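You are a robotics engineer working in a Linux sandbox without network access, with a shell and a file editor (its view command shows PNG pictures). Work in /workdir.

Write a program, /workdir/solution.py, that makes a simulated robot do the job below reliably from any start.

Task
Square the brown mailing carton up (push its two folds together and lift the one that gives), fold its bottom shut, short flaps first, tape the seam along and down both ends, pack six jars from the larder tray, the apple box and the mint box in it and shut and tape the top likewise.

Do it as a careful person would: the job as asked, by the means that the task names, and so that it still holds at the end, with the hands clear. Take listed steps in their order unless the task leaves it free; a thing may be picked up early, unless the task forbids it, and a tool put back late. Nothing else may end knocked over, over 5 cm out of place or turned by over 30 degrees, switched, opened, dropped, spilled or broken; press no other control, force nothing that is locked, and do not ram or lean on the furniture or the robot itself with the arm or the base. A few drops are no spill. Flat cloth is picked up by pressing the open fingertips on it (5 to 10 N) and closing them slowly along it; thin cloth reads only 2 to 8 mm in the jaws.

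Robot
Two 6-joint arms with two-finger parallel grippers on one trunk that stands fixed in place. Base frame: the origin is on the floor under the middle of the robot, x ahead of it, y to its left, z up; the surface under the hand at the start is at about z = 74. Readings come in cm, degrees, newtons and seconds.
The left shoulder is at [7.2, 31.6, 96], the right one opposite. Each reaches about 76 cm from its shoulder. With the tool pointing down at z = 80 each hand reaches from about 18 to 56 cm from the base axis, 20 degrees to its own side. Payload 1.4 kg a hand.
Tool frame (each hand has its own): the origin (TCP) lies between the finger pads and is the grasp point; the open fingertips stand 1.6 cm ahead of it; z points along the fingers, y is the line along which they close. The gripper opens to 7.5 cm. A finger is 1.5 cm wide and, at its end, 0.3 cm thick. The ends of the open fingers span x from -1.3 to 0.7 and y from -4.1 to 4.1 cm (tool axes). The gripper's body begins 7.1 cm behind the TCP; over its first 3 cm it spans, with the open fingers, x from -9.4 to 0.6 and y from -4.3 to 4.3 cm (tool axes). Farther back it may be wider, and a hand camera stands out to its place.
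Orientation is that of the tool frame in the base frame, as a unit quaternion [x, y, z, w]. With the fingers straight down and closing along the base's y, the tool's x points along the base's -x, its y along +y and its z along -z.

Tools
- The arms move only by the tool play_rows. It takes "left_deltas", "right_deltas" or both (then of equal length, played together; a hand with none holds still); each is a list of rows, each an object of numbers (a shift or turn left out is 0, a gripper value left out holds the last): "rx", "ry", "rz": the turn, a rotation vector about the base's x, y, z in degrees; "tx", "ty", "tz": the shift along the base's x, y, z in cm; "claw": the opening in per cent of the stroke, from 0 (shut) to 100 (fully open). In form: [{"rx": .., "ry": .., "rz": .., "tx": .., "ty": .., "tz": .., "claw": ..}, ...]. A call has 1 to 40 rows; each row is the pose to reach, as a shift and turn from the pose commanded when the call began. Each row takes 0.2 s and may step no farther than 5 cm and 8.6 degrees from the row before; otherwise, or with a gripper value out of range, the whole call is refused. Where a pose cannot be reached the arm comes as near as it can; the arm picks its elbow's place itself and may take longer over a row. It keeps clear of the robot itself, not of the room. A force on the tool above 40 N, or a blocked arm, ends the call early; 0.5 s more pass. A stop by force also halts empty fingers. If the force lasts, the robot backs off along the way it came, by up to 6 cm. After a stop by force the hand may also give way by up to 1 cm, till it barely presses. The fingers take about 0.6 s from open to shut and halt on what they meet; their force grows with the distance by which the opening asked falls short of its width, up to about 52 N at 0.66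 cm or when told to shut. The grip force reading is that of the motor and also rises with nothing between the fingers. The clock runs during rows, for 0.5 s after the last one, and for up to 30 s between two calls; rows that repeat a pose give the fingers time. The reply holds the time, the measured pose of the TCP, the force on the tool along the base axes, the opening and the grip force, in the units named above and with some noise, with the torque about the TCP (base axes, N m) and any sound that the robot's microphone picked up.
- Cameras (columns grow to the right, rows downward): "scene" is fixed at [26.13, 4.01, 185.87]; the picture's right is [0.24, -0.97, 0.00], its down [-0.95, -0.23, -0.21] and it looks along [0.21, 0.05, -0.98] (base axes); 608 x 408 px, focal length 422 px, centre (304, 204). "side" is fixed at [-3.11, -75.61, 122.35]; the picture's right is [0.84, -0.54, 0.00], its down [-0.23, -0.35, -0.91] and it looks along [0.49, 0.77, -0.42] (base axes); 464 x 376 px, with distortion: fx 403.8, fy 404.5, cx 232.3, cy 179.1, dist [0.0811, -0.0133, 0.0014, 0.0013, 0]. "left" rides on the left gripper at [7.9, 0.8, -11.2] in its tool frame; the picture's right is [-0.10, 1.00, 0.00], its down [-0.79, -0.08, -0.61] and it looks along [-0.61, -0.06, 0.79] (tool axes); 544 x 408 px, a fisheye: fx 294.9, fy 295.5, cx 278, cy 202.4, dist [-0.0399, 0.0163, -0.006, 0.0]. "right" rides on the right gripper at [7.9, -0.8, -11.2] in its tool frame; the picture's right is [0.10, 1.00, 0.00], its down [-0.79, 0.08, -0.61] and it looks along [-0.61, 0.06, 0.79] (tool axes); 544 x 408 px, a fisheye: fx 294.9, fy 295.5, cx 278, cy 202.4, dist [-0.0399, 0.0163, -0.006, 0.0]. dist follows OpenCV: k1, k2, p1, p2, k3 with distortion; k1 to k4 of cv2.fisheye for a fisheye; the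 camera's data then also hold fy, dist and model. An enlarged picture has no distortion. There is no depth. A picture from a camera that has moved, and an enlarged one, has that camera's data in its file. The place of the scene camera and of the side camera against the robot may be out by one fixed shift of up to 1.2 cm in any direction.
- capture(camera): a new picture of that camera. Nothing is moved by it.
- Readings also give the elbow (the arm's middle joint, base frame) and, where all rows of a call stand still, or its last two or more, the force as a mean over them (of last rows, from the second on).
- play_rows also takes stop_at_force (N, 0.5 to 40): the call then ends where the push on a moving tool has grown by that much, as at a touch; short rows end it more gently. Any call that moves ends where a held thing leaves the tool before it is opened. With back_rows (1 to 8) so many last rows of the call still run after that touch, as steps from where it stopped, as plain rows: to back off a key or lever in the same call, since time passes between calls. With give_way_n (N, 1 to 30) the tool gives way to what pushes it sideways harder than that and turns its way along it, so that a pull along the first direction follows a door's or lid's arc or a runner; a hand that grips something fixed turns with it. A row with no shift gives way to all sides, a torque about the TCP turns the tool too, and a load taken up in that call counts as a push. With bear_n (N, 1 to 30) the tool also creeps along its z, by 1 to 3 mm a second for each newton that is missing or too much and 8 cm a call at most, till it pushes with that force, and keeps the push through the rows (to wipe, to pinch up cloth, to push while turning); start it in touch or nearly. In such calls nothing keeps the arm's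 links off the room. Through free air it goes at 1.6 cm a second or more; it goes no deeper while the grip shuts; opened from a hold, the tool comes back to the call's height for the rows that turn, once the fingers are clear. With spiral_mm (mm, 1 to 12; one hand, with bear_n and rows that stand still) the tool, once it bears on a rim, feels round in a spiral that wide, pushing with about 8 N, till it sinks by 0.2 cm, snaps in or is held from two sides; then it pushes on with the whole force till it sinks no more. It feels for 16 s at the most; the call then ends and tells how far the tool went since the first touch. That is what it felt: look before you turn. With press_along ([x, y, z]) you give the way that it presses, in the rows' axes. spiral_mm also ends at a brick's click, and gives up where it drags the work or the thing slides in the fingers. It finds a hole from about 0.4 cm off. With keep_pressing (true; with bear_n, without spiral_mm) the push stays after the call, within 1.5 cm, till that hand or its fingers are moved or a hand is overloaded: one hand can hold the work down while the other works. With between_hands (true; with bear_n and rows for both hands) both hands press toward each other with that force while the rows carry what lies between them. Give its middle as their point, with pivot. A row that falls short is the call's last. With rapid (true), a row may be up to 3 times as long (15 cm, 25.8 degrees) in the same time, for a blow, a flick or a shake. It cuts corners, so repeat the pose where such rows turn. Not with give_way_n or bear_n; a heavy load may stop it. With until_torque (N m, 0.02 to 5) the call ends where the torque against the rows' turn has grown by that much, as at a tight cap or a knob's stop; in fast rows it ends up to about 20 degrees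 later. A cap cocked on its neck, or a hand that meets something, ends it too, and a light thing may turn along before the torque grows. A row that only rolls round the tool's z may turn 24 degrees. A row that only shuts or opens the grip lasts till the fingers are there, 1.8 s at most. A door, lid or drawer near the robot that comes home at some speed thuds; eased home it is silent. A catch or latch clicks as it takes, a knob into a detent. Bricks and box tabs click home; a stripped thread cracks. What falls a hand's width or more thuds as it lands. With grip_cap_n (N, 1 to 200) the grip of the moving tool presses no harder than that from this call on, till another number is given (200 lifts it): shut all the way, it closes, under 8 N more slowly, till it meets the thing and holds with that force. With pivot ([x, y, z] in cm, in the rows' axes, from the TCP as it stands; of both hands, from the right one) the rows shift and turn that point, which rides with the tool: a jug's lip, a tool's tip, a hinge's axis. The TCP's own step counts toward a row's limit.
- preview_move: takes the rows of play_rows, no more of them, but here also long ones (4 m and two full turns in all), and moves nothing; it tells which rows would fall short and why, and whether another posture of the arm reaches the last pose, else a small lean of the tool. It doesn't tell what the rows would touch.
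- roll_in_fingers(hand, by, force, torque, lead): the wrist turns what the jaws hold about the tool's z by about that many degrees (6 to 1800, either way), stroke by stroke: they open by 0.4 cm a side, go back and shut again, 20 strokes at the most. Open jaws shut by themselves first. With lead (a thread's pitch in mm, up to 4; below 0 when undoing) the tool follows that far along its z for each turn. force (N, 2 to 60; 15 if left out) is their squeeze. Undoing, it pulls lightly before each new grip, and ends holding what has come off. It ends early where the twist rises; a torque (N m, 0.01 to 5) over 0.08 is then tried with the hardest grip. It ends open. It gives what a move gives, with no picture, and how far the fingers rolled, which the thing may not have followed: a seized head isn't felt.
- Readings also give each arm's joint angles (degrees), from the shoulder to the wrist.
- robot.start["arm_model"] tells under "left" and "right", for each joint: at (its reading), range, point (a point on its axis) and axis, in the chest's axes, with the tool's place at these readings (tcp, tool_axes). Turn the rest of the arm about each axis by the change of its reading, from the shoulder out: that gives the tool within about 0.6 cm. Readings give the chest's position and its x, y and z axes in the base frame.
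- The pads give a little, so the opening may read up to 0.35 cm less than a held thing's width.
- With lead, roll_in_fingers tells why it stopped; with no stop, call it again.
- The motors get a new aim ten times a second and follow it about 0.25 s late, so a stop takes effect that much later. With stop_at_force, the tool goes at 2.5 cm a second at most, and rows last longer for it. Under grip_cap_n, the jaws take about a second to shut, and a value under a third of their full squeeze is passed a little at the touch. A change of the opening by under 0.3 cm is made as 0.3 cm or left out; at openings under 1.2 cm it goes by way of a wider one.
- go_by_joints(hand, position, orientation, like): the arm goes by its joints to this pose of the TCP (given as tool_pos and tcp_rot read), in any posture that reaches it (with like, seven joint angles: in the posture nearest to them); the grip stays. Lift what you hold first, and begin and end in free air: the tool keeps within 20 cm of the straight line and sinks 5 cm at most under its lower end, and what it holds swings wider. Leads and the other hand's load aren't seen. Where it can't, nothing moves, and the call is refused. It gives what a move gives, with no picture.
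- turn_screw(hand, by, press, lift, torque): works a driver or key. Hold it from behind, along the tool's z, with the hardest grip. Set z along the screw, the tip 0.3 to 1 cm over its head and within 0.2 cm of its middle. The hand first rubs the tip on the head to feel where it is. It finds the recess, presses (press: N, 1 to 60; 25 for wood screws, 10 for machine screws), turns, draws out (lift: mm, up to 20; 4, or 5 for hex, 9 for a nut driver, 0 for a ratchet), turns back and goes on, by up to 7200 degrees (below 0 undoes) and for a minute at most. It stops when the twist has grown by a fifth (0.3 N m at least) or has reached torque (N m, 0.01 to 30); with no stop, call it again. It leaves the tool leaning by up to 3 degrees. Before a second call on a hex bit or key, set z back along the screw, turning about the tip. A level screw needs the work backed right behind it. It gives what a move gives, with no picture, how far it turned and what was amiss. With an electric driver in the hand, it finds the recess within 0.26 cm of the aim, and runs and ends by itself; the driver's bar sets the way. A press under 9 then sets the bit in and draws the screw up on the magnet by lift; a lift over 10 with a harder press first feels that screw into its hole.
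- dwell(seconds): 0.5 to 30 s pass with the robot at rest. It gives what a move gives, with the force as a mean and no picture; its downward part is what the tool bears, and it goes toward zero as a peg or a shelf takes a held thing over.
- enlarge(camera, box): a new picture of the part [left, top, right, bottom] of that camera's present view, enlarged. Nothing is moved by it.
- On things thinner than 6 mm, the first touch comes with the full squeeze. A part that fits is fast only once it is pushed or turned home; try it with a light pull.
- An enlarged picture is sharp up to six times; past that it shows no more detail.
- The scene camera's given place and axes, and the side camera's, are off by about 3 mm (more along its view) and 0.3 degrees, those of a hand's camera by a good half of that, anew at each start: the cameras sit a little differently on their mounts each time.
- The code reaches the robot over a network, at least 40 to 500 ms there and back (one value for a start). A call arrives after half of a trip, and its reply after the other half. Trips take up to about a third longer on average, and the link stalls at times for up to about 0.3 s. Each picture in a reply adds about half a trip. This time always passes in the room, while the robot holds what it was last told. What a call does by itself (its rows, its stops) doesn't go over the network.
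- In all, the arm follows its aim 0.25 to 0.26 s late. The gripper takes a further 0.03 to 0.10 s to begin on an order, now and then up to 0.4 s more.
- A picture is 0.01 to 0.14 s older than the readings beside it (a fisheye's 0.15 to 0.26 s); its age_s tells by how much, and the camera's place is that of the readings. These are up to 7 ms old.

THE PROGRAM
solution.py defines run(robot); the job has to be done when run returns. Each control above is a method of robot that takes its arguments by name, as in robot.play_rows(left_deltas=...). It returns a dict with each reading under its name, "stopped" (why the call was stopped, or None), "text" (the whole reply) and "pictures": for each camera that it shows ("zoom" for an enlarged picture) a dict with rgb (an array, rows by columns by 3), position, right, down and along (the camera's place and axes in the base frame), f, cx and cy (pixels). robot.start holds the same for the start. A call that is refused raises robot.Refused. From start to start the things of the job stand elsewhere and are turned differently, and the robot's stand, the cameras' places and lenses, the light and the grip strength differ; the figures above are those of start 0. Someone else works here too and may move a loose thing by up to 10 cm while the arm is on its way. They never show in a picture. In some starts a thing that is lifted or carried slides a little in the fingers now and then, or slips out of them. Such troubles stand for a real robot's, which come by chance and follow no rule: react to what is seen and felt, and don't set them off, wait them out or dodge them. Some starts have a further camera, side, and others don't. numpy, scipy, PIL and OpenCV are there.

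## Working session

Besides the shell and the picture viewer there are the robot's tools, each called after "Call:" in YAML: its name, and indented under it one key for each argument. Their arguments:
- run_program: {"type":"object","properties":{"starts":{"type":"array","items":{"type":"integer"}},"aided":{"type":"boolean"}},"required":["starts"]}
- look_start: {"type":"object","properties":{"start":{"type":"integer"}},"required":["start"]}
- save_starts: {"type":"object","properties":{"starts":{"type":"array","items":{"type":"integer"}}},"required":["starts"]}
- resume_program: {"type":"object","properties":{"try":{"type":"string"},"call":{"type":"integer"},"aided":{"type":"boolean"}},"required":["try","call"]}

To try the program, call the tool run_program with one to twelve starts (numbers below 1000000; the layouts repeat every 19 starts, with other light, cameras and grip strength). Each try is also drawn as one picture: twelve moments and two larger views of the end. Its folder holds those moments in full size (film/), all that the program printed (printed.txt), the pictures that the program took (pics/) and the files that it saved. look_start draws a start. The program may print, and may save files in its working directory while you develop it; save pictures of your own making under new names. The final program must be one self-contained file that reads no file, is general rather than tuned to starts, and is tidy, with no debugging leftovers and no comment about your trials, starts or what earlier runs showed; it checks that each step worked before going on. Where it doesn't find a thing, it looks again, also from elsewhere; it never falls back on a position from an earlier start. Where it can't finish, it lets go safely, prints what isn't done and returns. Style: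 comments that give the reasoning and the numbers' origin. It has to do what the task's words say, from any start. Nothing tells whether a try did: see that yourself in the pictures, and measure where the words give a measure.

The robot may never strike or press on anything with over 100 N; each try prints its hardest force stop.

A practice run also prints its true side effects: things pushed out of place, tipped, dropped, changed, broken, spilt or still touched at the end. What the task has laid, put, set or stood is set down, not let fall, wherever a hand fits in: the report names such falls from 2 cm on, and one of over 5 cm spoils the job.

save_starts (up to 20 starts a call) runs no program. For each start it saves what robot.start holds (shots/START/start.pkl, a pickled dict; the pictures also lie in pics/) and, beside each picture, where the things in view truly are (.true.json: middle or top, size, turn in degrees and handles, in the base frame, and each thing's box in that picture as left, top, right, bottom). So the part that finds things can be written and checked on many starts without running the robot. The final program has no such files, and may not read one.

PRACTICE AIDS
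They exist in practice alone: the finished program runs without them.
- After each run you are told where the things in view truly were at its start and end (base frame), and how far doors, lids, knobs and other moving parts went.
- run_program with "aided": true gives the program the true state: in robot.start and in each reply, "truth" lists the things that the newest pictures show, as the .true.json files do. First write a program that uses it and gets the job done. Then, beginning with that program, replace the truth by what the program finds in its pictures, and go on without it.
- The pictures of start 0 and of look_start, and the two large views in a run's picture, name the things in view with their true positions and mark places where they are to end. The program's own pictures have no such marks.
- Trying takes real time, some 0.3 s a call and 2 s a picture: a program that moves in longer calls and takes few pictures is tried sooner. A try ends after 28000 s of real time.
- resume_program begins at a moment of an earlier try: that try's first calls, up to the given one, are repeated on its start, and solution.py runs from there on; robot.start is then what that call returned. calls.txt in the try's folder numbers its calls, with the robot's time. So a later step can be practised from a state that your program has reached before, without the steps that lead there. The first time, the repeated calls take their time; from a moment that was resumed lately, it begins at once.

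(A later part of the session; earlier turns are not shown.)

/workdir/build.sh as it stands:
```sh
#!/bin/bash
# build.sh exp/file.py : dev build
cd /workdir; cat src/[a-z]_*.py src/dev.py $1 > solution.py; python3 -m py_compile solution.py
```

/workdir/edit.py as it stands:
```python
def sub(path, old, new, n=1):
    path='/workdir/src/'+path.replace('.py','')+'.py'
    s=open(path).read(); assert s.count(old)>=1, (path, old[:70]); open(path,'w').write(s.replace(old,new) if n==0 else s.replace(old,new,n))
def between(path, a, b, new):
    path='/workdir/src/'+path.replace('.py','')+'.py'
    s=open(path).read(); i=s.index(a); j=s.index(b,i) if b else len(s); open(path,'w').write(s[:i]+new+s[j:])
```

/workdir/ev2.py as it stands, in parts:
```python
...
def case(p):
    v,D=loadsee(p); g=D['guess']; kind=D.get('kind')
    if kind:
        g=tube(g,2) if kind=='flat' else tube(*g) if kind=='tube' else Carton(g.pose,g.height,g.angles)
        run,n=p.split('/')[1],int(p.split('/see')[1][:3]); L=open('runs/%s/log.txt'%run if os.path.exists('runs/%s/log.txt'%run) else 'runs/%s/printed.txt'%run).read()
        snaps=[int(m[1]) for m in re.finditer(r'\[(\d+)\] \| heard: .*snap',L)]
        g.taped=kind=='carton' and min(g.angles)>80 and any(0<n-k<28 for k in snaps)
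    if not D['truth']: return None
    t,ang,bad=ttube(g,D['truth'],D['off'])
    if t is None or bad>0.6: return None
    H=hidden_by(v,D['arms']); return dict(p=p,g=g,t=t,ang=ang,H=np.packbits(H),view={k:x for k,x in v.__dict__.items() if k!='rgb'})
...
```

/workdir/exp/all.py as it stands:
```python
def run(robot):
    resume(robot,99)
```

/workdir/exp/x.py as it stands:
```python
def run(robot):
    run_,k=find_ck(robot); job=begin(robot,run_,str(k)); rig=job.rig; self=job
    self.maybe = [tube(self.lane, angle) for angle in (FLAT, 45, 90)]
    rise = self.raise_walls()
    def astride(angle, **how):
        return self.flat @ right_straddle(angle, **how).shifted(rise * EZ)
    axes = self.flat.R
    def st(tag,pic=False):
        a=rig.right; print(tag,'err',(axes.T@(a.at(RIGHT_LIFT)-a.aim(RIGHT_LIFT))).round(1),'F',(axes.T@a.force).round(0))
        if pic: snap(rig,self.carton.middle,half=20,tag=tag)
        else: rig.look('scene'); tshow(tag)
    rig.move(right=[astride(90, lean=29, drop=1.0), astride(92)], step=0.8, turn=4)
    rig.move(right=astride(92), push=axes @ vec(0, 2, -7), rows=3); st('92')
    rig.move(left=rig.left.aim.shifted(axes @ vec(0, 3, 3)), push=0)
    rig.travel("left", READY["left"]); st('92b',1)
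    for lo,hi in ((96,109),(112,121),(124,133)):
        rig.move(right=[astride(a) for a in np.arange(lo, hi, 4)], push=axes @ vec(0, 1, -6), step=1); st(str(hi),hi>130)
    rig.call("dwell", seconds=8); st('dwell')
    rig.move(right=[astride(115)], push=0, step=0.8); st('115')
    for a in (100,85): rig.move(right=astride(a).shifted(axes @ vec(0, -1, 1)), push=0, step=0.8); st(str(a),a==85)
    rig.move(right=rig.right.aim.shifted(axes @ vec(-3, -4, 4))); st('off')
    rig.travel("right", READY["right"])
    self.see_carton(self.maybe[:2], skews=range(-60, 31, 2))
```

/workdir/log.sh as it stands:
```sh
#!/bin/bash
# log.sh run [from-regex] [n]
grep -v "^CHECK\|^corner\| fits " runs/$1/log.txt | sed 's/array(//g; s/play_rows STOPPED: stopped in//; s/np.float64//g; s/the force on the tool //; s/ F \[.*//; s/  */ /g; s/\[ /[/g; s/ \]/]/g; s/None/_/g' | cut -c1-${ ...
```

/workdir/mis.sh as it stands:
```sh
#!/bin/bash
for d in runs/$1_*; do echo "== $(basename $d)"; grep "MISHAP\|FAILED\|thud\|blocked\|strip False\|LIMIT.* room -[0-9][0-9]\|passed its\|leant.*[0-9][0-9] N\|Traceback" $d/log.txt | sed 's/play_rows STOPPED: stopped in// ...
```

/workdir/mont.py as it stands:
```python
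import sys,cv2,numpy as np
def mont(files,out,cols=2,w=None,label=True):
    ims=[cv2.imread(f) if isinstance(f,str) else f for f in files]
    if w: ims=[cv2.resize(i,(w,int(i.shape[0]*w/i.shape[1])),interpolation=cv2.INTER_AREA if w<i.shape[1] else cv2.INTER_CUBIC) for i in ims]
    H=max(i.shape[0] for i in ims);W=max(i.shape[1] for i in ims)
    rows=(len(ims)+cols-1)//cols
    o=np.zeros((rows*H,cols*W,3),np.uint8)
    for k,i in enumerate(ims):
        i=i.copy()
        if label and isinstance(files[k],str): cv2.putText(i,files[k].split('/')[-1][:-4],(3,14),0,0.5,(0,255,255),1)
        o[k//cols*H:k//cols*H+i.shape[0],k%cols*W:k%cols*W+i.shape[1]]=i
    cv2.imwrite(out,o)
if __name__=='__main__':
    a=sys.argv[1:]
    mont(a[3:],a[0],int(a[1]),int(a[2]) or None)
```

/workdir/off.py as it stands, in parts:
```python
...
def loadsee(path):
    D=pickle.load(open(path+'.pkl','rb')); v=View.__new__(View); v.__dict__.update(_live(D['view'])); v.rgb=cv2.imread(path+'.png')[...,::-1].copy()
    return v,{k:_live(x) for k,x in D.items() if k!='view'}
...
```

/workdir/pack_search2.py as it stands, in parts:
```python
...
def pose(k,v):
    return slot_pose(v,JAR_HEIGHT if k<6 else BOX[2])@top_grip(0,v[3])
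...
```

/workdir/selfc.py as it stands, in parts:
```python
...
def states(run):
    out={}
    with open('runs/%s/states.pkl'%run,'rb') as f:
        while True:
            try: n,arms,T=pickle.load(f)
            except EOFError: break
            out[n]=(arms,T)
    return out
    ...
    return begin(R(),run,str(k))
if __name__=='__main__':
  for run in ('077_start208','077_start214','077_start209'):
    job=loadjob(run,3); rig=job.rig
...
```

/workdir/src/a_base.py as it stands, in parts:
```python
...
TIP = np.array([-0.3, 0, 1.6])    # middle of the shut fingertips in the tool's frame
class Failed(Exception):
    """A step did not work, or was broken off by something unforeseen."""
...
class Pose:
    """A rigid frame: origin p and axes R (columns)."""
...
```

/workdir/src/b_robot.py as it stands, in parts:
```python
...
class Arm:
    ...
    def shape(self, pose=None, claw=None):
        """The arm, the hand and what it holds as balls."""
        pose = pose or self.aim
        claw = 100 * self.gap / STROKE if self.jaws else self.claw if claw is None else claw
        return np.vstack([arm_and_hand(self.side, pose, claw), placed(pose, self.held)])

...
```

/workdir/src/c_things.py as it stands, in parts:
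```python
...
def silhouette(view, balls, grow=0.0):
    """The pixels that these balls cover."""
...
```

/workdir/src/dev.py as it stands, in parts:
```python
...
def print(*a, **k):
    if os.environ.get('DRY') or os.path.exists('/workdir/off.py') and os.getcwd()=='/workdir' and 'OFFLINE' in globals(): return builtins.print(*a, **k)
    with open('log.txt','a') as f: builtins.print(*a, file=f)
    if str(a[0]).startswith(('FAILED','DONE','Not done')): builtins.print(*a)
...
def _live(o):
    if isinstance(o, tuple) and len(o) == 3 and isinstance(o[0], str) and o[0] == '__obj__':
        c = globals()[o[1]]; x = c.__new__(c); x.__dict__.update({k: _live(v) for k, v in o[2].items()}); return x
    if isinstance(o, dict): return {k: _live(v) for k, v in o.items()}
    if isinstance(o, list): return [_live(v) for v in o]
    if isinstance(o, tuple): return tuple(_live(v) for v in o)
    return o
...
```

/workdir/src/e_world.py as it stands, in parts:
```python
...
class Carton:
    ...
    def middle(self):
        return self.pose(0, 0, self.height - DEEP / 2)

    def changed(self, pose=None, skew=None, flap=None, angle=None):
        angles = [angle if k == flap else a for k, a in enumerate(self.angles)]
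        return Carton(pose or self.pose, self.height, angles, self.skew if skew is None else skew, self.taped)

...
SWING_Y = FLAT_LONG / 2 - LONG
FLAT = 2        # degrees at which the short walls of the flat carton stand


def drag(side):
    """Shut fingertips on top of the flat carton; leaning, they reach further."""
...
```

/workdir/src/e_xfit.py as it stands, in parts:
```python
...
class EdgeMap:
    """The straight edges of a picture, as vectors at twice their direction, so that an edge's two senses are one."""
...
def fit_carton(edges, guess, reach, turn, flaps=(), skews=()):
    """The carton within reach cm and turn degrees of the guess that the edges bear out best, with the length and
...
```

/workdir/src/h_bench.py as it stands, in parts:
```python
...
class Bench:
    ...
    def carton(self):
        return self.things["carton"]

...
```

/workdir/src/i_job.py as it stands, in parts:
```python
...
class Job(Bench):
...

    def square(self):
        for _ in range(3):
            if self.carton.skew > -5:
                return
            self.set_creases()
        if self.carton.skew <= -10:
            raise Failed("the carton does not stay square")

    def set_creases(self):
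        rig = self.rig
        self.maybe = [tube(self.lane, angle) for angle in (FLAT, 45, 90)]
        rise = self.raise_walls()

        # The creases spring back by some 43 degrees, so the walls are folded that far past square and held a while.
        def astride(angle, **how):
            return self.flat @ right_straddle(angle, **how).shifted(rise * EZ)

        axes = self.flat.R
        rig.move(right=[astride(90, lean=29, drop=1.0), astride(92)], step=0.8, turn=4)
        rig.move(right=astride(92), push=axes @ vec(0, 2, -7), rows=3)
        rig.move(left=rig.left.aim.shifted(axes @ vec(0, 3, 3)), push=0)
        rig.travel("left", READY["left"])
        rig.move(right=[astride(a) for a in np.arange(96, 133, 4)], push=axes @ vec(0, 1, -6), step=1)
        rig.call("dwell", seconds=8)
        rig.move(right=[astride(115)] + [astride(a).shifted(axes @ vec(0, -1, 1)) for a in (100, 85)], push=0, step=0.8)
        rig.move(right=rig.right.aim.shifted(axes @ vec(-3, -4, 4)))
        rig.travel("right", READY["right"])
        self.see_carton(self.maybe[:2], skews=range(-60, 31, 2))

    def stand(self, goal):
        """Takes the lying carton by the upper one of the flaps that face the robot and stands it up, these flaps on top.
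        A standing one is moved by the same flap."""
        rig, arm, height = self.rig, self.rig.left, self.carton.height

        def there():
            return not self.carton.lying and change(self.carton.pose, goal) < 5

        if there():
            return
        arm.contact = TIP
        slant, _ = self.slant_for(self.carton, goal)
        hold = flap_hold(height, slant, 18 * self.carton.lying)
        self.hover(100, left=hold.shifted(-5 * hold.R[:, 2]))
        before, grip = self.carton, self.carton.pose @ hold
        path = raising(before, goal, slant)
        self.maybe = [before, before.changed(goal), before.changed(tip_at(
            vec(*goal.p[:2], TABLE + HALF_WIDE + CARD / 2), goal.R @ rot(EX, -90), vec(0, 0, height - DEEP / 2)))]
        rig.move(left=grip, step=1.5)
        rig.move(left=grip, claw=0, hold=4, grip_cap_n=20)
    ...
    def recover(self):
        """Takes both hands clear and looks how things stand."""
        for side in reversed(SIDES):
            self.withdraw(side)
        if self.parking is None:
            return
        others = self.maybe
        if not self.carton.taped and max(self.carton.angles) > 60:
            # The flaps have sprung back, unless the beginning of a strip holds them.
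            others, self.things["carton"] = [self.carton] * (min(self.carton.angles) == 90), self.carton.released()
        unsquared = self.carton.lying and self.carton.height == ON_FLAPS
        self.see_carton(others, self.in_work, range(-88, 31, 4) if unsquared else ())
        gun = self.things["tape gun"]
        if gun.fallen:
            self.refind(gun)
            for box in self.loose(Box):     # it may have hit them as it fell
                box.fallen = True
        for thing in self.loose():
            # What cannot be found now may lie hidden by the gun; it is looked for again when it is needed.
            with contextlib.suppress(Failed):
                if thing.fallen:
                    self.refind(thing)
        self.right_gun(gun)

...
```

View /tmp/m.png

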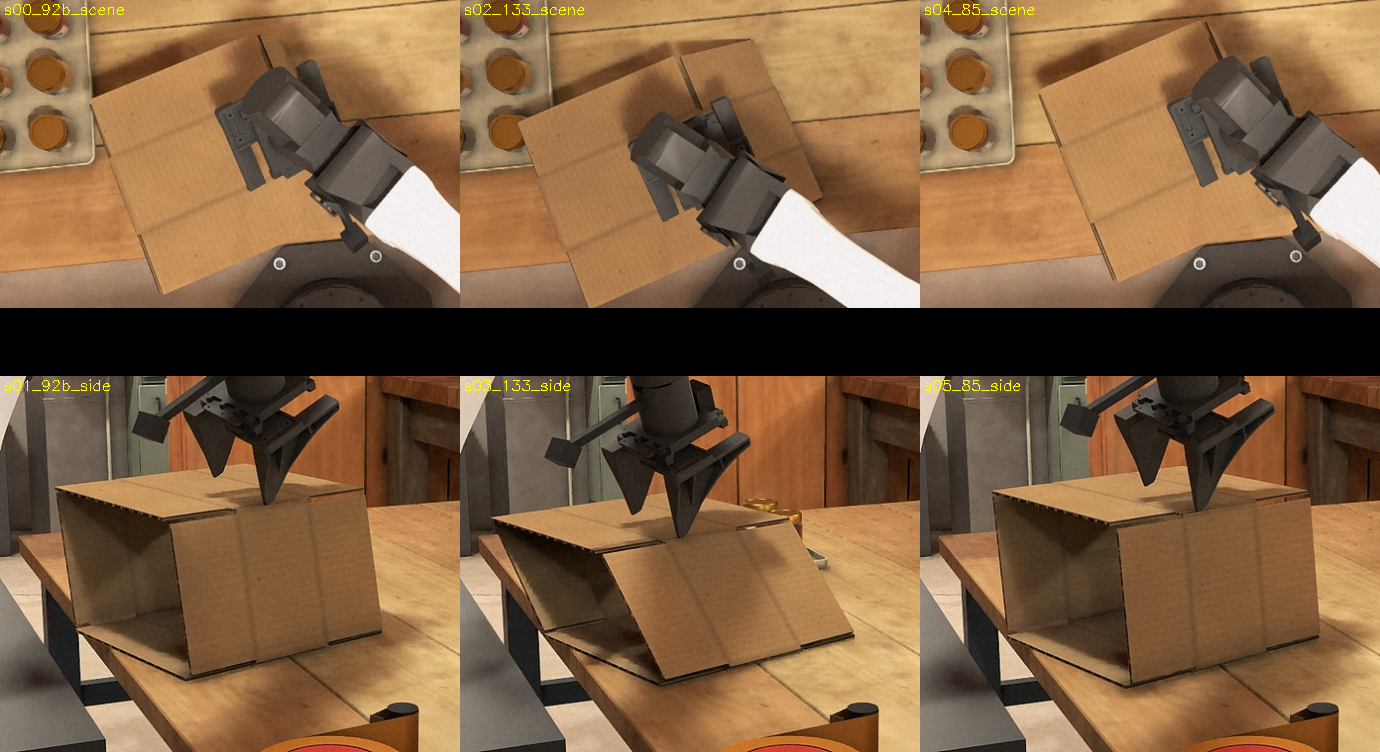

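```bash
cd /workdir && sed -n '/^def fit_carton/,$p' src/e_xfit.py; ./log.sh 077_start214 "^\[124" 30 150 | grep " C \| T "
```

```text
def fit_carton(edges, guess, reach, turn, flaps=(), skews=()):
    """The carton within reach cm and turn degrees of the guess that the edges bear out best, with the length and
    the share of its edges that are found. The named flaps may have any angle, and the walls any of the skews."""
    eye, middle = edges.view.pose.p, guess.middle

    def doubt(c):
        """In cm of edge: what it takes to believe in a change."""
        return (3 * min(np.linalg.norm(c.middle - middle) / 4, 1) + 3 * min(c.pose.gap(guess.pose)[1] / 12, 1)
                + 0.05 * abs(c.skew - guess.skew) + 0.08 * np.minimum(np.abs(np.subtract(c.angles, guess.angles)), 60).sum())

    def score(c):
        return edges.score(*carton_edges(c, eye)) - doubt(c)

    def slide(c, coarse):
        points, ways, weights = carton_edges(c, eye)

        def moved_score(pose):
            move = pose @ Pose(-middle)
            return edges.score(move(points), ways @ move.R.T, weights, coarse=coarse) - doubt(c.changed(move @ c.pose))

        return c.changed(climb(moved_score, Pose(middle), 0.3 if coarse else 0.15)[0] @ Pose(-middle) @ c.pose)

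    def bend(c):
        for flap in flaps:
            c = max((c.changed(flap=flap, angle=a) for a in [c.angles[flap], *range(-24, 109, 4)]), key=score)
        # Of a lying carton mostly the upper wall shows, so that keeps its place.
        shifts = [WIDE / 2 * (level(c.skew) - level(s))[1] * c.lying for s in skews]
        return max([c] + [c.changed(c.pose @ Pose(d * EX), s) for d, s in zip(shifts, skews)], key=score)

    span = np.arange(-reach, reach + 0.01, 0.5)
    shifts = np.stack(np.meshgrid(span, span, [0.0]), -1).reshape(-1, 3)
    trials = []
    for yaw in np.arange(-turn, turn + 0.01, 2.5):
        pose = guess.pose.turned(EZ, yaw, middle)
        scores = edges.score(*(a[::2] for a in carton_edges(guess.changed(pose), eye)), shifts, True)
        trials += [(scores[k], pose.shifted(shifts[k])) for k in np.argsort(-scores)[:8]]
    starts = [guess.pose]
    for _, pose in sorted(trials, key=lambda t: -t[0]):
        if len(starts) < 4 and all(pose.gap(p)[0] > 1.1 or pose.gap(p)[1] > 4 for p in starts[1:]):
            starts.append(pose)
    fits = sorted((slide(slide(guess.changed(pose), True), False) for pose in starts), key=score)
    found = max((slide(bend(c), False) for c in fits[-2:]), key=score)
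    points, ways, weights = carton_edges(found, eye)
    in_view = weights @ pick(edges.fine, edges.view.pixel(points))[:, 2]
    length = edges.score(points, ways, weights)
    return Fit(length, length / (in_view + 5), found)
[124] 281s C L at (44.2 6.6 109) moved [-5.8 0. 0.1] 3 s 18/0.18 A [0, 0, 0, 0] sk -4 
[125] 281s C L at (44.2 6.7 108) moved [-5.8 0. 0.2] 3 s 19/0.18 A [0, 0, 0, 0] sk -4 
[127] 285s C L at (44.2 6.7 108) moved [-0. 0. -0.] 0 s 19/0.18 A [0, 0, 0, 0] sk -4 
[137] 308s C L at (44.6 12.0 84) moved [4.9 0. -2.] -25 s 19/0.18 A [0, 0, 0, 0] sk -8 
[138] 308s C L at (44.5 11.9 84) moved [4.9 0. -2.] -25 s 18/0.17 A [0, 0, 0, 0] sk -8 
[140] 324s C L at (44.6 12.0 84) moved [0. 0. -0.1] -0 s 21/0.20 A [0, 0, 0, 0] sk -8 
[144] 340s C L at (44.6 11.9 84) moved [-0. 0. 0.] 0 s 19/0.17 A [0, 0, 0, 0] sk -8 
[146] 354s C L at (44.6 11.9 84) moved [0. 0. -0.1] 0 s 20/0.20 A [0, 0, 0, 0] sk -8 
[150] T : 
[152] 370s C L at (44.6 11.9 84) moved [0. 0. 0.] -0 s 20/0.19 A [0, 0, 0, 0] sk -8 
```

```bash
cd /workdir && sed -n 202,213p src/dev.py | cut -c1-260; cat > /tmp/t.py <<'E'
exec(open('/workdir/selfc.py').read().split("if __name__")[0])
import re
SK=(0,*range(-88,-19,4))
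def go(path,arms,guess):
    v,D=loadsee(path)
    edges=EdgeMap(v,silhouette(v,np.vstack([a.shape(a.at) for a in arms.values()]),0.5))
    for sk in (SK,range(-60,31,2),[0]):
        f=fit_carton(edges,guess,12,25,(),sk); print('   sk',f.carton.skew,'mid',f.carton.middle.round(1),'s %.1f'%f.score,end='')
    print()
for run,n in (('077_start214',90),('073_start204',0),('080_start214',107),('077_start208',90),('077_start214',137)):
    L=open('runs/%s/log.txt'%run).read()
    if not n:
        seg=L[L.index('===== 3'):L.index('===== 4')]; n=int(re.findall(r'\[(\d+)\] \d+s C L',seg)[-1])
    S=states(run); v,D=loadsee('runs/%s/see%03d'%(run,n)); c=[x for x in D.values() if isinstance(x,Carton)][0]
    print(run,n,c.skew,end='')
    go('runs/%s/see%03d'%(run,n),_live(S[n][0]),c.changed(c.pose@Pose((2,0,0)),skew=0))
E
OMP_NUM_THREADS=1 python3 /tmp/t.py; python3 mont.py /tmp/m.png 3 460 runs/077_start214/see090.png runs/077_start214/see137.png runs/077_start214/s01__side.png
```

```text
    r=optimize.least_squares(res,np.zeros(4)); t=make(r.x); t.angles=[a if b is None else b for a,b in zip(c.angles,ang)]
    return t,ang,float(np.abs(r.fun).max())
def dump(file,view,**d):
    cv2.imwrite(file+'.png',view.rgb[...,::-1])
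    pickle.dump(dict(view=_plain({k:x for k,x in view.__dict__.items() if k not in ('rgb','points','seen')}),truth=Rig.truth,**_plain(d)),open(file+'.pkl','wb'))
def _note2(self,*w):
    if w[0]!='fit': return _note(self,*w)
    view,fit=w[1:]; c=fit.carton; g=self.carton; d=g.pose.R.T@(c.middle-g.middle); o=''
    dump('see%03d'%NCALL[0],view,guess=g,fit=c,off=self.off,arms=self.rig.arms)
    if AIDED[0]:
        t,ang,bad=ttube(c,None,self.off)
        if t is not None: o='| err %s %.0f A %s sk %.0f bad %.1f'%((c.middle-t.middle)[:2].round(1),wrap(heading(c.pose.R[:,0])-heading(t.pose.R[:,0])),[None if a is None else round(a) for a in ang],t.skew,bad)
077_start214 90 0   sk 0 mid [43.1  9.7 81.8] s 22.5   sk 6 mid [43.4  9.  81.8] s 23.1   sk 0 mid [43.1  9.7 81.8] s 22.5
073_start204 95 0   sk 0 mid [43.3  6.9 81.8] s 21.4   sk -10 mid [43.   8.2 81.8] s 23.0   sk 0 mid [43.3  6.9 81.8] s 21.4
080_start214 107 0   sk 0 mid [42.9 10.3 81.8] s 24.1   sk 0 mid [42.9 10.3 81.8] s 24.1   sk 0 mid [42.9 10.3 81.8] s 24.1
077_start208 90 0   sk 0 mid [40.8 -2.  81.8] s 30.4   sk 4 mid [40.9 -2.5 81.8] s 30.9   sk 0 mid [40.8 -2.  81.8] s 30.4
077_start214 137 -4   sk 0 mid [44.4 10.9 81.8] s 18.7   sk -30 mid [45.1 14.7 81.8] s 31.4   sk 0 mid [44.4 10.9 81.8] s 18.7
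```

View /tmp/m.png

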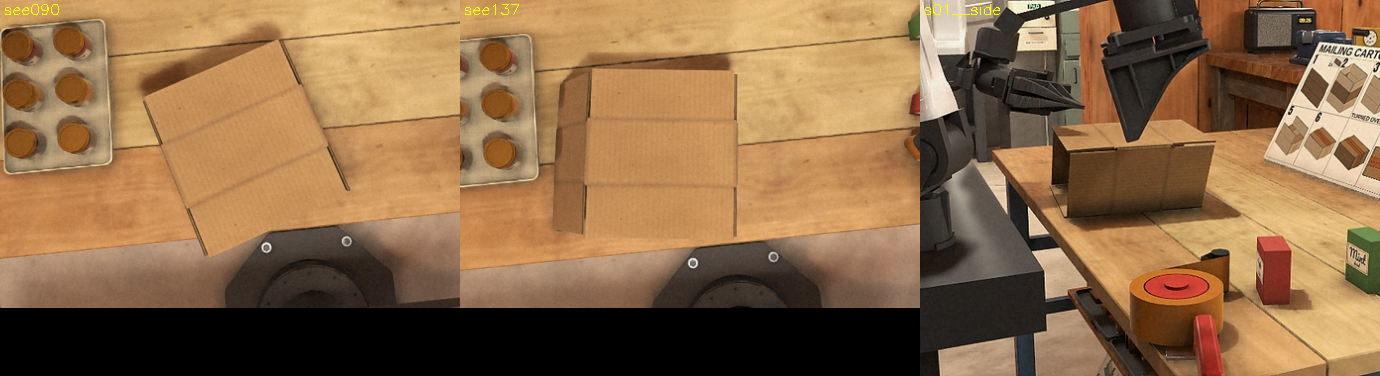

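```bash
cd /workdir && python3 - <<'E'
exec(open('/workdir/edit.py').read())
sub('e_world','''FLAT = 2        # degrees at which the short walls of the flat carton stand
''','''FLAT = 2        # degrees at which the short walls of the flat carton stand
# Seen from above, the upper wall hides the others unless they are some 15 degrees out of square.
LYING_SKEWS = (0, *range(-88, -15, 2))
''')
between('i_job','''    def square(self):''','''    def set_creases(''','''    def square(self):
        for _ in range(3):
            if self.carton.skew > -15:
                return
            self.set_creases()
        if self.carton.skew <= -15:
            raise Failed("the carton does not stay square")

''')
sub('i_job','skews=range(-60, 31, 2))','skews=LYING_SKEWS)')
sub('i_job','range(-88, 31, 4) if unsquared','LYING_SKEWS if unsquared')
sub('i_job','''        if there():
            return
        arm.contact = TIP''','''        if there():
            return
        self.square()
        arm.contact = TIP''')
E
./build.sh exp/all.py
```

```text
(no output)
```

Call:
run_program:
  starts: [208,214,217,204]

```text
start 208: the program ran to its end; ended at 921 s after 459 calls; force stops 0; side effects: none; picture: runs/081_start208/film.png
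truly, at the start (base frame, cm): brown mailing carton middle [39.3, 6.5, 74.2], turned -72.0 degrees; jar middle [36.6, 27.3, 77.7], turned -90.0 degrees; brown mailing carton inside top [35.3, 5.2, 81.8], turned -72.0 degrees; jar middle [36.6, 35.7, 77.7], turned -99.0 degrees; jar middle [52.4, 35.7, 77.7], turned -90.0 degrees; jar middle [44.5, 35.7, 77.7], turned -81.0 degrees; jar middle [44.5, 27.3, 77.7], turned -99.0 degrees; jar middle [52.4, 27.3, 77.7], turned -81.0 degrees; apple box middle [37.7, -44.4, 77.6], turned -100.0 degrees; mint box middle [50.7, -44.4, 77.6], turned -99.0 degrees; red tape gun middle [46.9, -25.9, 76.9], turned 18.0 degrees; brown mailing carton right bottom flap middle [37.2, -13.7, 74.4], turned to -0.0 degrees (shut 90.0, open 0.0); larder tray middle [44.5, 31.5, 74.7], turned -90.0 degrees; brown mailing carton back bottom flap middle [35.7, -10.5, 75.1], turned to 0.0 degrees (shut 90.0, open 0.0); brown mailing carton back wall middle [43.9, -7.8, 75.1], turned to 178.0 degrees (shut 90.0, open 0.0)
truly, at the end (base frame, cm): brown mailing carton middle [45.6, 1.0, 79.0], turned -50.0 degrees; jar middle [33.6, -3.7, 78.0], turned -40.0 degrees; brown mailing carton inside top [39.7, -3.9, 74.8], turned -50.0 degrees; jar middle [34.3, 1.3, 78.0], turned -158.0 degrees; jar middle [40.1, 1.6, 78.0], turned 168.0 degrees; jar middle [39.4, -4.0, 77.6], turned -124.0 degrees; jar middle [44.3, -2.8, 77.9], turned -173.0 degrees; jar middle [37.0, -8.4, 77.8], turned 1.0 degrees; apple box middle [46.9, -8.2, 78.3], turned -46.0 degrees; mint box middle [41.7, -11.9, 78.3], turned -100.0 degrees; larder tray middle [44.5, 31.5, 74.7], turned -90.0 degrees; red tape gun middle [46.7, -26.1, 76.9], turned 19.0 degrees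; brown mailing carton back wall middle [34.3, -9.3, 79.0], turned to 92.6 degrees (shut 90.0, open 0.0); brown mailing carton back top flap middle [37.2, -6.9, 83.8], turned to 90.3 degrees (shut 90.0, open 0.0); brown mailing carton right top flap middle [44.6, -9.9, 83.4], turned to 90.0 degrees (shut 90.0, open 0.0); brown mailing carton right wall middle [47.1, -12.7, 79.0], turned to 87.4 degrees (shut 90.0, open 0.0)
truly, parts that move: brown mailing carton right bottom flap turns from 90 (shut) to 0 (open) degrees: -0 at the start, -0 to 110.4 on the way, 89.7 at the end; brown mailing carton back bottom flap turns from 90 (shut) to 0 (open) degrees: 0 at the start, -11.3 to 90.4 on the way, 90 at the end; brown mailing carton back wall turns from 90 (shut) to 0 (open) degrees: 178 at the start, 45 to 178 on the way, 92.6 at the end; brown mailing carton left top flap turns from 90 (shut) to 0 (open) degrees: 0 at the start, 0 to 99.2 on the way, 90 at the end; brown mailing carton left wall turns from 90 (shut) to 0 (open) degrees: 2 at the start, 2 to 135 on the way, 87.4 at the end; brown mailing carton right wall turns from 90 (shut) to 0 (open) degrees: 2 at the start, 2 to 135 on the way, 87.4 at the end; brown mailing carton front top flap turns from 90 (shut) to 0 (open) degrees: 0 at the start, -11.2 to 90.4 on the way, 90.3 at the end; brown mailing carton right top flap turns from 90 (shut) to 0 (open) degrees: -0 at the start, -0 to 100.9 on the way, 90 at the end
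DONE up to 18

start 214: the program ran to its end; ended at 1103 s after 510 calls; force stops 0; side effects: none; picture: runs/081_start214/film.png
truly, at the start (base frame, cm): jar middle [62.4, 45.7, 77.7], turned -90.0 degrees; brown mailing carton inside top [45.4, 19.0, 81.8], turned -90.0 degrees; jar middle [54.5, 45.7, 77.7], turned -81.0 degrees; jar middle [46.6, 45.7, 77.7], turned -99.0 degrees; jar middle [54.5, 37.3, 77.7], turned -99.0 degrees; jar middle [46.6, 37.3, 77.7], turned -90.0 degrees; jar middle [62.4, 37.3, 77.7], turned -81.0 degrees; apple box middle [47.6, -33.5, 77.6], turned -109.0 degrees; mint box middle [61.1, -35.3, 77.6], turned -93.0 degrees; brown mailing carton back bottom flap middle [40.9, 4.0, 75.1], turned to 0.0 degrees (shut 90.0, open 0.0); brown mailing carton left bottom flap middle [41.4, 22.5, 74.8], turned to 0.0 degrees (shut 90.0, open 0.0); brown mailing carton right bottom flap middle [41.3, 0.5, 74.4], turned to -0.0 degrees (shut 90.0, open 0.0); brown mailing carton front bottom flap middle [41.0, 19.0, 74.2], turned to 0.0 degrees (shut 90.0, open 0.0); brown mailing carton left wall middle [49.6, 22.5, 74.8], turned to 2.0 degrees (shut 90.0, open 0.0); larder tray middle [54.5, 41.5, 74.7], turned -90.0 degrees; brown mailing carton right wall middle [49.6, 0.5, 74.4], turned to 2.0 degrees (shut 90.0, open 0.0)
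truly, at the end (base frame, cm): brown mailing carton middle [45.4, 2.4, 79.0], turned -50.0 degrees; jar middle [33.3, -2.4, 78.0], turned -40.0 degrees; brown mailing carton inside top [39.5, -2.6, 74.8], turned -50.0 degrees; jar middle [34.1, 3.2, 78.0], turned -160.0 degrees; jar middle [40.0, 3.1, 78.0], turned -106.0 degrees; jar middle [38.8, -2.2, 77.6], turned -33.0 degrees; jar middle [44.0, -1.3, 77.9], turned 142.0 degrees; jar middle [37.0, -6.9, 77.8], turned -44.0 degrees; apple box middle [46.6, -7.0, 78.3], turned -46.0 degrees; mint box middle [41.4, -11.1, 78.3], turned -100.0 degrees; larder tray middle [54.5, 41.5, 74.7], turned -90.0 degrees; brown mailing carton back wall middle [34.1, -8.0, 79.0], turned to 92.6 degrees (shut 90.0, open 0.0); brown mailing carton back top flap middle [37.0, -5.5, 83.8], turned to 90.3 degrees (shut 90.0, open 0.0); brown mailing carton right top flap middle [44.3, -8.5, 83.4], turned to 90.0 degrees (shut 90.0, open 0.0); brown mailing carton right wall middle [46.9, -11.3, 79.0], turned to 87.4 degrees (shut 90.0, open 0.0); brown mailing carton left wall middle [32.5, 5.7, 79.0], turned to 87.4 degrees (shut 90.0, open 0.0)
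truly, parts that move: brown mailing carton back bottom flap turns from 90 (shut) to 0 (open) degrees: 0 at the start, -12.2 to 90.4 on the way, 90 at the end; brown mailing carton left bottom flap turns from 90 (shut) to 0 (open) degrees: 0 at the start, 0 to 105.3 on the way, 89.7 at the end; brown mailing carton right bottom flap turns from 90 (shut) to 0 (open) degrees: -0 at the start, -0 to 109.2 on the way, 89.7 at the end; brown mailing carton front bottom flap turns from 90 (shut) to 0 (open) degrees: 0 at the start, -1.5 to 90.3 on the way, 90 at the end; brown mailing carton left wall turns from 90 (shut) to 0 (open) degrees: 2 at the start, 2 to 99.1 on the way, 87.4 at the end; brown mailing carton right wall turns from 90 (shut) to 0 (open) degrees: 2 at the start, 2 to 135 on the way, 87.4 at the end; brown mailing carton left top flap turns from 90 (shut) to 0 (open) degrees: 0 at the start, 0 to 99.4 on the way, 90 at the end; brown mailing carton front top flap turns from 90 (shut) to 0 (open) degrees: 0 at the start, -12 to 90.4 on the way, 90.3 at the end
DONE up to 18

start 217: the program ran to its end; ended at 986 s after 465 calls; force stops 0; side effects: none; picture: runs/081_start217/film.png
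truly, at the start (base frame, cm): brown mailing carton middle [35.2, 3.1, 74.2], turned -93.0 degrees; jar middle [31.6, 30.7, 77.7], turned -99.0 degrees; brown mailing carton inside top [31.0, 3.3, 81.8], turned -93.0 degrees; jar middle [39.5, 22.3, 77.7], turned -99.0 degrees; jar middle [47.4, 30.7, 77.7], turned -90.0 degrees; jar middle [31.6, 22.3, 77.7], turned -90.0 degrees; jar middle [39.5, 30.7, 77.7], turned -81.0 degrees; jar middle [47.4, 22.3, 77.7], turned -81.0 degrees; apple box middle [36.4, -50.4, 77.6], turned -95.0 degrees; mint box middle [47.8, -47.2, 77.6], turned -88.0 degrees; brown mailing carton back wall middle [34.3, -11.9, 75.1], turned to 178.0 degrees (shut 90.0, open 0.0); brown mailing carton back bottom flap middle [25.7, -11.4, 75.1], turned to 0.0 degrees (shut 90.0, open 0.0); brown mailing carton right wall middle [34.1, -15.4, 74.4], turned to 2.0 degrees (shut 90.0, open 0.0); brown mailing carton right bottom flap middle [25.8, -14.9, 74.4], turned to -0.0 degrees (shut 90.0, open 0.0); brown mailing carton back top flap middle [42.9, -12.4, 75.1], turned to 0.0 degrees (shut 90.0, open 0.0); brown mailing carton right top flap middle [42.3, -15.9, 74.4], turned to -0.0 degrees (shut 90.0, open 0.0)
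truly, at the end (base frame, cm): brown mailing carton middle [46.7, 3.1, 79.0], turned -45.0 degrees; jar middle [35.6, -2.7, 78.0], turned -33.0 degrees; brown mailing carton inside top [41.3, -2.4, 74.8], turned -45.0 degrees; jar middle [35.4, 2.6, 78.0], turned -154.0 degrees; jar middle [42.7, 3.2, 78.0], turned 175.0 degrees; jar middle [41.4, -2.3, 77.6], turned -121.0 degrees; jar middle [46.5, -0.5, 77.9], turned 145.0 degrees; jar middle [39.7, -7.0, 77.8], turned -43.0 degrees; apple box middle [48.8, -6.2, 78.3], turned -42.0 degrees; mint box middle [44.1, -10.5, 78.3], turned -96.0 degrees; red tape gun middle [40.2, -29.5, 76.9], turned -3.0 degrees; larder tray middle [39.5, 26.5, 74.7], turned -90.0 degrees; brown mailing carton back wall middle [36.3, -8.2, 79.0], turned to 92.6 degrees (shut 90.0, open 0.0); brown mailing carton left wall middle [33.6, 5.3, 79.0], turned to 87.4 degrees (shut 90.0, open 0.0); brown mailing carton back top flap middle [39.0, -5.6, 83.8], turned to 90.3 degrees (shut 90.0, open 0.0); brown mailing carton left top flap middle [36.4, 2.7, 83.4], turned to 90.0 degrees (shut 90.0, open 0.0)
truly, parts that move: brown mailing carton back wall turns from 90 (shut) to 0 (open) degrees: 178 at the start, 45 to 178 on the way, 92.6 at the end; brown mailing carton back bottom flap turns from 90 (shut) to 0 (open) degrees: 0 at the start, -11.7 to 90.4 on the way, 90 at the end; brown mailing carton right wall turns from 90 (shut) to 0 (open) degrees: 2 at the start, 2 to 135 on the way, 87.4 at the end; brown mailing carton right bottom flap turns from 90 (shut) to 0 (open) degrees: -0 at the start, -0 to 110 on the way, 89.7 at the end; brown mailing carton back top flap turns from 90 (shut) to 0 (open) degrees: 0 at the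 start, -1.4 to 90.3 on the way, 90.3 at the end; brown mailing carton right top flap turns from 90 (shut) to 0 (open) degrees: -0 at the start, -0 to 101.1 on the way, 90 at the end; brown mailing carton left top flap turns from 90 (shut) to 0 (open) degrees: 0 at the start, 0 to 100.8 on the way, 90 at the end; brown mailing carton front top flap turns from 90 (shut) to 0 (open) degrees: 0 at the start, -11.2 to 90.4 on the way, 90.3 at the end
DONE up to 18

start 204: the program ran to its end; ended at 1233 s after 565 calls; force stops 1, the hardest at 49 N; side effects: none; picture: runs/081_start204/film.png
truly, at the start (base frame, cm): jar middle [49.5, 45.7, 77.7], turned -81.0 degrees; brown mailing carton inside top [43.8, 17.5, 81.8], turned -90.0 degrees; jar middle [41.6, 37.3, 77.7], turned -90.0 degrees; jar middle [49.5, 37.3, 77.7], turned -99.0 degrees; jar middle [57.4, 45.7, 77.7], turned -90.0 degrees; jar middle [57.4, 37.3, 77.7], turned -81.0 degrees; jar middle [41.6, 45.7, 77.7], turned -99.0 degrees; apple box middle [45.5, -33.0, 77.6], turned -90.0 degrees; mint box middle [56.5, -33.0, 77.6], turned -90.0 degrees; brown mailing carton back bottom flap middle [39.4, 2.5, 75.1], turned to 0.0 degrees (shut 90.0, open 0.0); brown mailing carton right bottom flap middle [39.8, -1.0, 74.4], turned to -0.0 degrees (shut 90.0, open 0.0); brown mailing carton front bottom flap middle [39.4, 17.5, 74.2], turned to 0.0 degrees (shut 90.0, open 0.0); brown mailing carton back wall middle [48.1, 2.5, 75.1], turned to 178.0 degrees (shut 90.0, open 0.0); brown mailing carton left bottom flap middle [39.8, 21.0, 74.8], turned to 0.0 degrees (shut 90.0, open 0.0); brown mailing carton right wall middle [48.0, -1.0, 74.4], turned to 2.0 degrees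 (shut 90.0, open 0.0); brown mailing carton left wall middle [48.1, 21.0, 74.8], turned to 2.0 degrees (shut 90.0, open 0.0)
truly, at the end (base frame, cm): brown mailing carton middle [47.0, 4.6, 79.0], turned -49.0 degrees; jar middle [34.8, 0.3, 78.0], turned -39.0 degrees; brown mailing carton inside top [41.2, -0.5, 74.8], turned -49.0 degrees; jar middle [35.4, 5.6, 78.0], turned -157.0 degrees; jar middle [41.6, 6.0, 78.0], turned -102.0 degrees; jar middle [40.7, 0.4, 77.6], turned -142.0 degrees; jar middle [45.9, 1.8, 77.8], turned -130.0 degrees; jar middle [38.7, -4.2, 77.6], turned -44.0 degrees; apple box middle [48.3, -4.3, 78.3], turned -46.0 degrees; mint box middle [43.2, -8.6, 78.3], turned -100.0 degrees; larder tray middle [49.5, 41.5, 74.7], turned -90.0 degrees; brown mailing carton left wall middle [33.9, 7.9, 79.0], turned to 89.1 degrees (shut 90.0, open 0.0); brown mailing carton left top flap middle [36.4, 5.0, 83.4], turned to 90.0 degrees (shut 90.0, open 0.0); red tape gun middle [50.9, -18.4, 76.9], turned 1.0 degrees; brown mailing carton back wall middle [35.5, -5.7, 79.0], turned to 90.9 degrees (shut 90.0, open 0.0); brown mailing carton back top flap middle [38.4, -3.2, 83.8], turned to 90.3 degrees (shut 90.0, open 0.0)
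truly, parts that move: brown mailing carton back bottom flap turns from 90 (shut) to 0 (open) degrees: 0 at the start, -10.6 to 90.3 on the way, 90 at the end; brown mailing carton right bottom flap turns from 90 (shut) to 0 (open) degrees: -0 at the start, -0 to 101.4 on the way, 89.7 at the end; brown mailing carton front bottom flap turns from 90 (shut) to 0 (open) degrees: 0 at the start, 0 to 90.3 on the way, 90 at the end; brown mailing carton back wall turns from 90 (shut) to 0 (open) degrees: 178 at the start, 45 to 178 on the way, 90.9 at the end; brown mailing carton left bottom flap turns from 90 (shut) to 0 (open) degrees: 0 at the start, 0 to 97.5 on the way, 89.7 at the end; brown mailing carton right wall turns from 90 (shut) to 0 (open) degrees: 2 at the start, 2 to 135 on the way, 89.1 at the end; brown mailing carton left wall turns from 90 (shut) to 0 (open) degrees: 2 at the start, 2 to 92.2 on the way, 89.1 at the end; brown mailing carton left top flap turns from 90 (shut) to 0 (open) degrees: 0 at the start, -1.5 to 97.4 on the way, 90 at the end
DONE up to 18
```

```bash
cd /workdir; ./mis.sh 081 130; grep -h " short " runs/081_*/log.txt | awk '{printf "%s/%s ", $4,$5}'; echo; ./log.sh 081_start204 "===== 4" 75 140
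```

```text
== 081_start204
[452] 988s MISHAP the second long flap does not shut
 [480] row 6 (left hand): the force on the tool passed its limit at 49 N (the readings
[480] 1048s MISHAP an arm ran into something
== 081_start208
== 081_start214
== 081_start217
1/0.59 0/0.54 1/-0.27 0/-0.15 hand/out 1/0.46 0/0.21 1/0.16 0/0.17 1/0.42 0/0.32 1/0.0 0/0.01 1/0.77 0/0.44 1/-0.08 0/-0.11 
===== 4 stand it bottom up call 99 t 185
[101] 192s C L at (43.8 7.3 102) moved [0. 0. -0.1] -0 s 19/0.17 A [0, 0, 0, 0] sk 0 
[109] 217s C S at (39.8 -7.6 125) moved [0.5 -0.1 0.] -1 s 14/0.08 A [0, 0, 0, 0] sk -2 
===== 5 fold the bottom shut call 110 t 222
[112] 227s C S at (40.1 -8.0 126) moved [-0.5 -0. 0.] 1 s 9/0.10 A [0, 0, 0, 0] sk -2 
[114] 233s short 1 0.59
[117] 240s C S at (39.3 -6.4 125) moved [1.8 -0.3 0.] -1 s 11/0.11 A [0, 56, 0, 0] sk -2 
 [118] LIMIT right room 0.5 at row 25/29 [32.56 2.81 105.98] [32. 27. 63. 88. 60. 84.]
[119] 249s C S at (39.3 -6.3 125) moved [0.1 -0. 0.] -0 s 10/0.12 A [0, 56, 0, 0] sk -2 
[121] 254s short 0 0.54
[124] 261s C S at (40.4 -7.5 125) moved [-1.7 -0.2 0.] 0 s 15/0.18 A [56, 56, 0, 0] sk -2 
[126] 265s C S at (40.4 -7.6 125) moved [-0.1 0. 0.] -0 s 21/0.21 A [56, 56, 0, 0] sk -2 
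[130] 275s C S at (39.7 -6.6 123) moved [1.2 -0.1 0.] -2 s 16/0.20 A [95, 95, 0, 0] sk -2 
 [133] row 9 (left hand): the held thing left the tool; the commanded pose is now the 
[135] 284s C S at (39.5 -6.8 122) moved [-0.1 0.3 0.] -1 s 16/0.25 A [95, 95, 48, 0] sk -2 
[138] 293s C S at (39.3 -6.8 122) moved [0.1 0.1 0.] -1 s 12/0.18 A [90, 90, 90, 0] sk -2 
[140] 297s level first -0.55 0.81
[144] 302s C S at (39.5 -6.5 123) moved [0.1 -0.3 0.] 2 s 11/0.25 A [90, 90, 90, 0] sk -2 
[148] 310s C S at (40.2 -6.0 123) moved [0.1 -0.9 0.] -1 s 13/0.28 A [90, 90, 90, 36] sk -2 
[151] 318s level second -1.18 0.1
===== 6 tape the bottom call 152 t 319
[154] 325s search tape gun fisheye moved [0.3 -0.4] up [0. 0. 1.] 
[160] 339s C S at (39.4 -5.8 121) moved [0.6 0.6 0.] -2 s 26/0.30 A [90, 90, 90, 90] sk -2 
[161] 339s hub [0.56 0.04 -0.38] 0.44
[169] 357s search tape gun fisheye moved [0.4 0.4] up [0. 0. 1.] 
[175] 371s C S at (39.4 -5.8 121) moved [0. 0. 0.] -0 s 26/0.29 A [90, 90, 90, 90] sk -2 
[176] 371s hub [0.26 0.04 0.] 0.46
[177] 375s roller (-13.55, -4.5) [0.14 0.12 -0.06]
 [178] | heard: rip
[178] 377s roller (-12.55, -3.2) [-0.75 -0.2 0.]
 [179] | heard: rip
[179] 379s roller (-12.55, -0.9) [-0.82 -0.16 -0.11]
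[180] 382s roller (-10.2, 1.7) [0.01 0.1 -0.28]
 [181] | heard: rip
[181] 384s roller (-10.2, 1.2) [-0.06 -0.49 0.62]
 [182] | heard: rip, rip
[182] 387s roller (-3, 1.2) [0.53 -0.4 0.55]
 [187] | heard: rip, rip
[187] 396s roller (4, 1.2) [0.6 -0.44 0.58]
 [188] | heard: rip
[188] 398s roller (10.1, 1.2) [0.36 -0.58 0.65]
[189] 402s roller (13.1, -1.3) [-0.07 -0.04 0.11]
 [190] | heard: rip
[190] 403s roller (12.55, -1.3) [1.79 -0.97 0.03]
 [191] | heard: rip
[191] 405s roller (12.55, -3.4) [1.84 -0.99 -0.16]
 [192] | heard: rip
[192] 406s roller (12.55, -4.5) [1.89 -1. -0.23]
[193] 408s roller (12.55, -4.5) [1.83 -0.82 -0.13]
 [194] | heard: snap
[194] 409s roller (12.55, -4.5) [1.53 -0.56 -0.09]
[194] 409s strip True 1.0
[195] 411s roller (16.0, -4.5) [-0.08 0.08 0.13]
[199] 424s roller (-6, 8) [0.35 0.2 -0.5]
[206] 440s C ST at (40.6 -6.3 125) moved [-1. -0.8 0.] 4 s 24/0.25 A [90, 90, 90, 90] sk -2 
===== 7 turn the carton over call 207 t 444
[210] 453s C ST at (40.6 -6.3 125) moved [0. -0. 0.] -0 s 16/0.25 A [90, 90, 90, 90] sk -2 
[218] 463s C ST at (42.3 -5.5 116) moved [0.4 0.5 0.] 1 s 17/0.25 A [90, 90, 90, 90] sk -2 
[221] 474s C ST at (42.3 -5.4 117) moved [0.1 0. 0.] 1 s 25/0.24 A [90, 90, 90, 90] sk -2 
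[233] 497s C L at (43.8 -5.2 113) moved [-0.1 0. -0.3] -2 s 14/0.16 A [0, 0, 0, 0] sk 0 
[235] 508s C L at (43.7 -5.2 113) moved [0. 0. 0.] 0 s 14/0.16 A [0, 0, 0, 0] sk 0 
[243] 532s C U at (40.2 -1.0 134) moved [-0.2 -0.1 0.] 0 s 10/0.07 A [0, 0, 0, 0] sk 0 
===== 8 pack jar 1 call 244 t 537
[246] 539s search jar 6 fisheye moved [-0. 0.3] up [0. 0. 1.] 
[251] 546s C U at (40.3 -1.0 134) moved [-0. -0. 0.] -0 s 9/0.07 A [0, 0, 0, 0] sk 0 
[260] 568s search jar 6 fisheye moved [0. 0.4] up [0. 0. 1.] 
[260] 568s packed jar 6 [0.27 -0.27 0.]
===== 9 pack jar 2 call 261 t 569
[263] 574s search jar 5 fisheye moved [0.2 0.3] up [0. 0. 1.] 
[268] 581s C U at (40.2 -0.6 136) moved [0.4 -0.2 0.] 2 s 10/0.07 A [0, 0, 0, 0] sk 0 
[277] 601s search jar 5 fisheye moved [0.1 -0.2] up [0. 0. 1.] 
[277] 601s packed jar 5 [-0.21 0.06 0.]
===== 10 pack jar 3 call 278 t 603
[280] 607s search jar 1 fisheye moved [0.5 0.4] up [0. 0. 1.] 
[285] 614s C U at (40.2 -0.6 136) moved [0. -0. 0.] 0 s 10/0.07 A [0, 0, 0, 0] sk 0 
```

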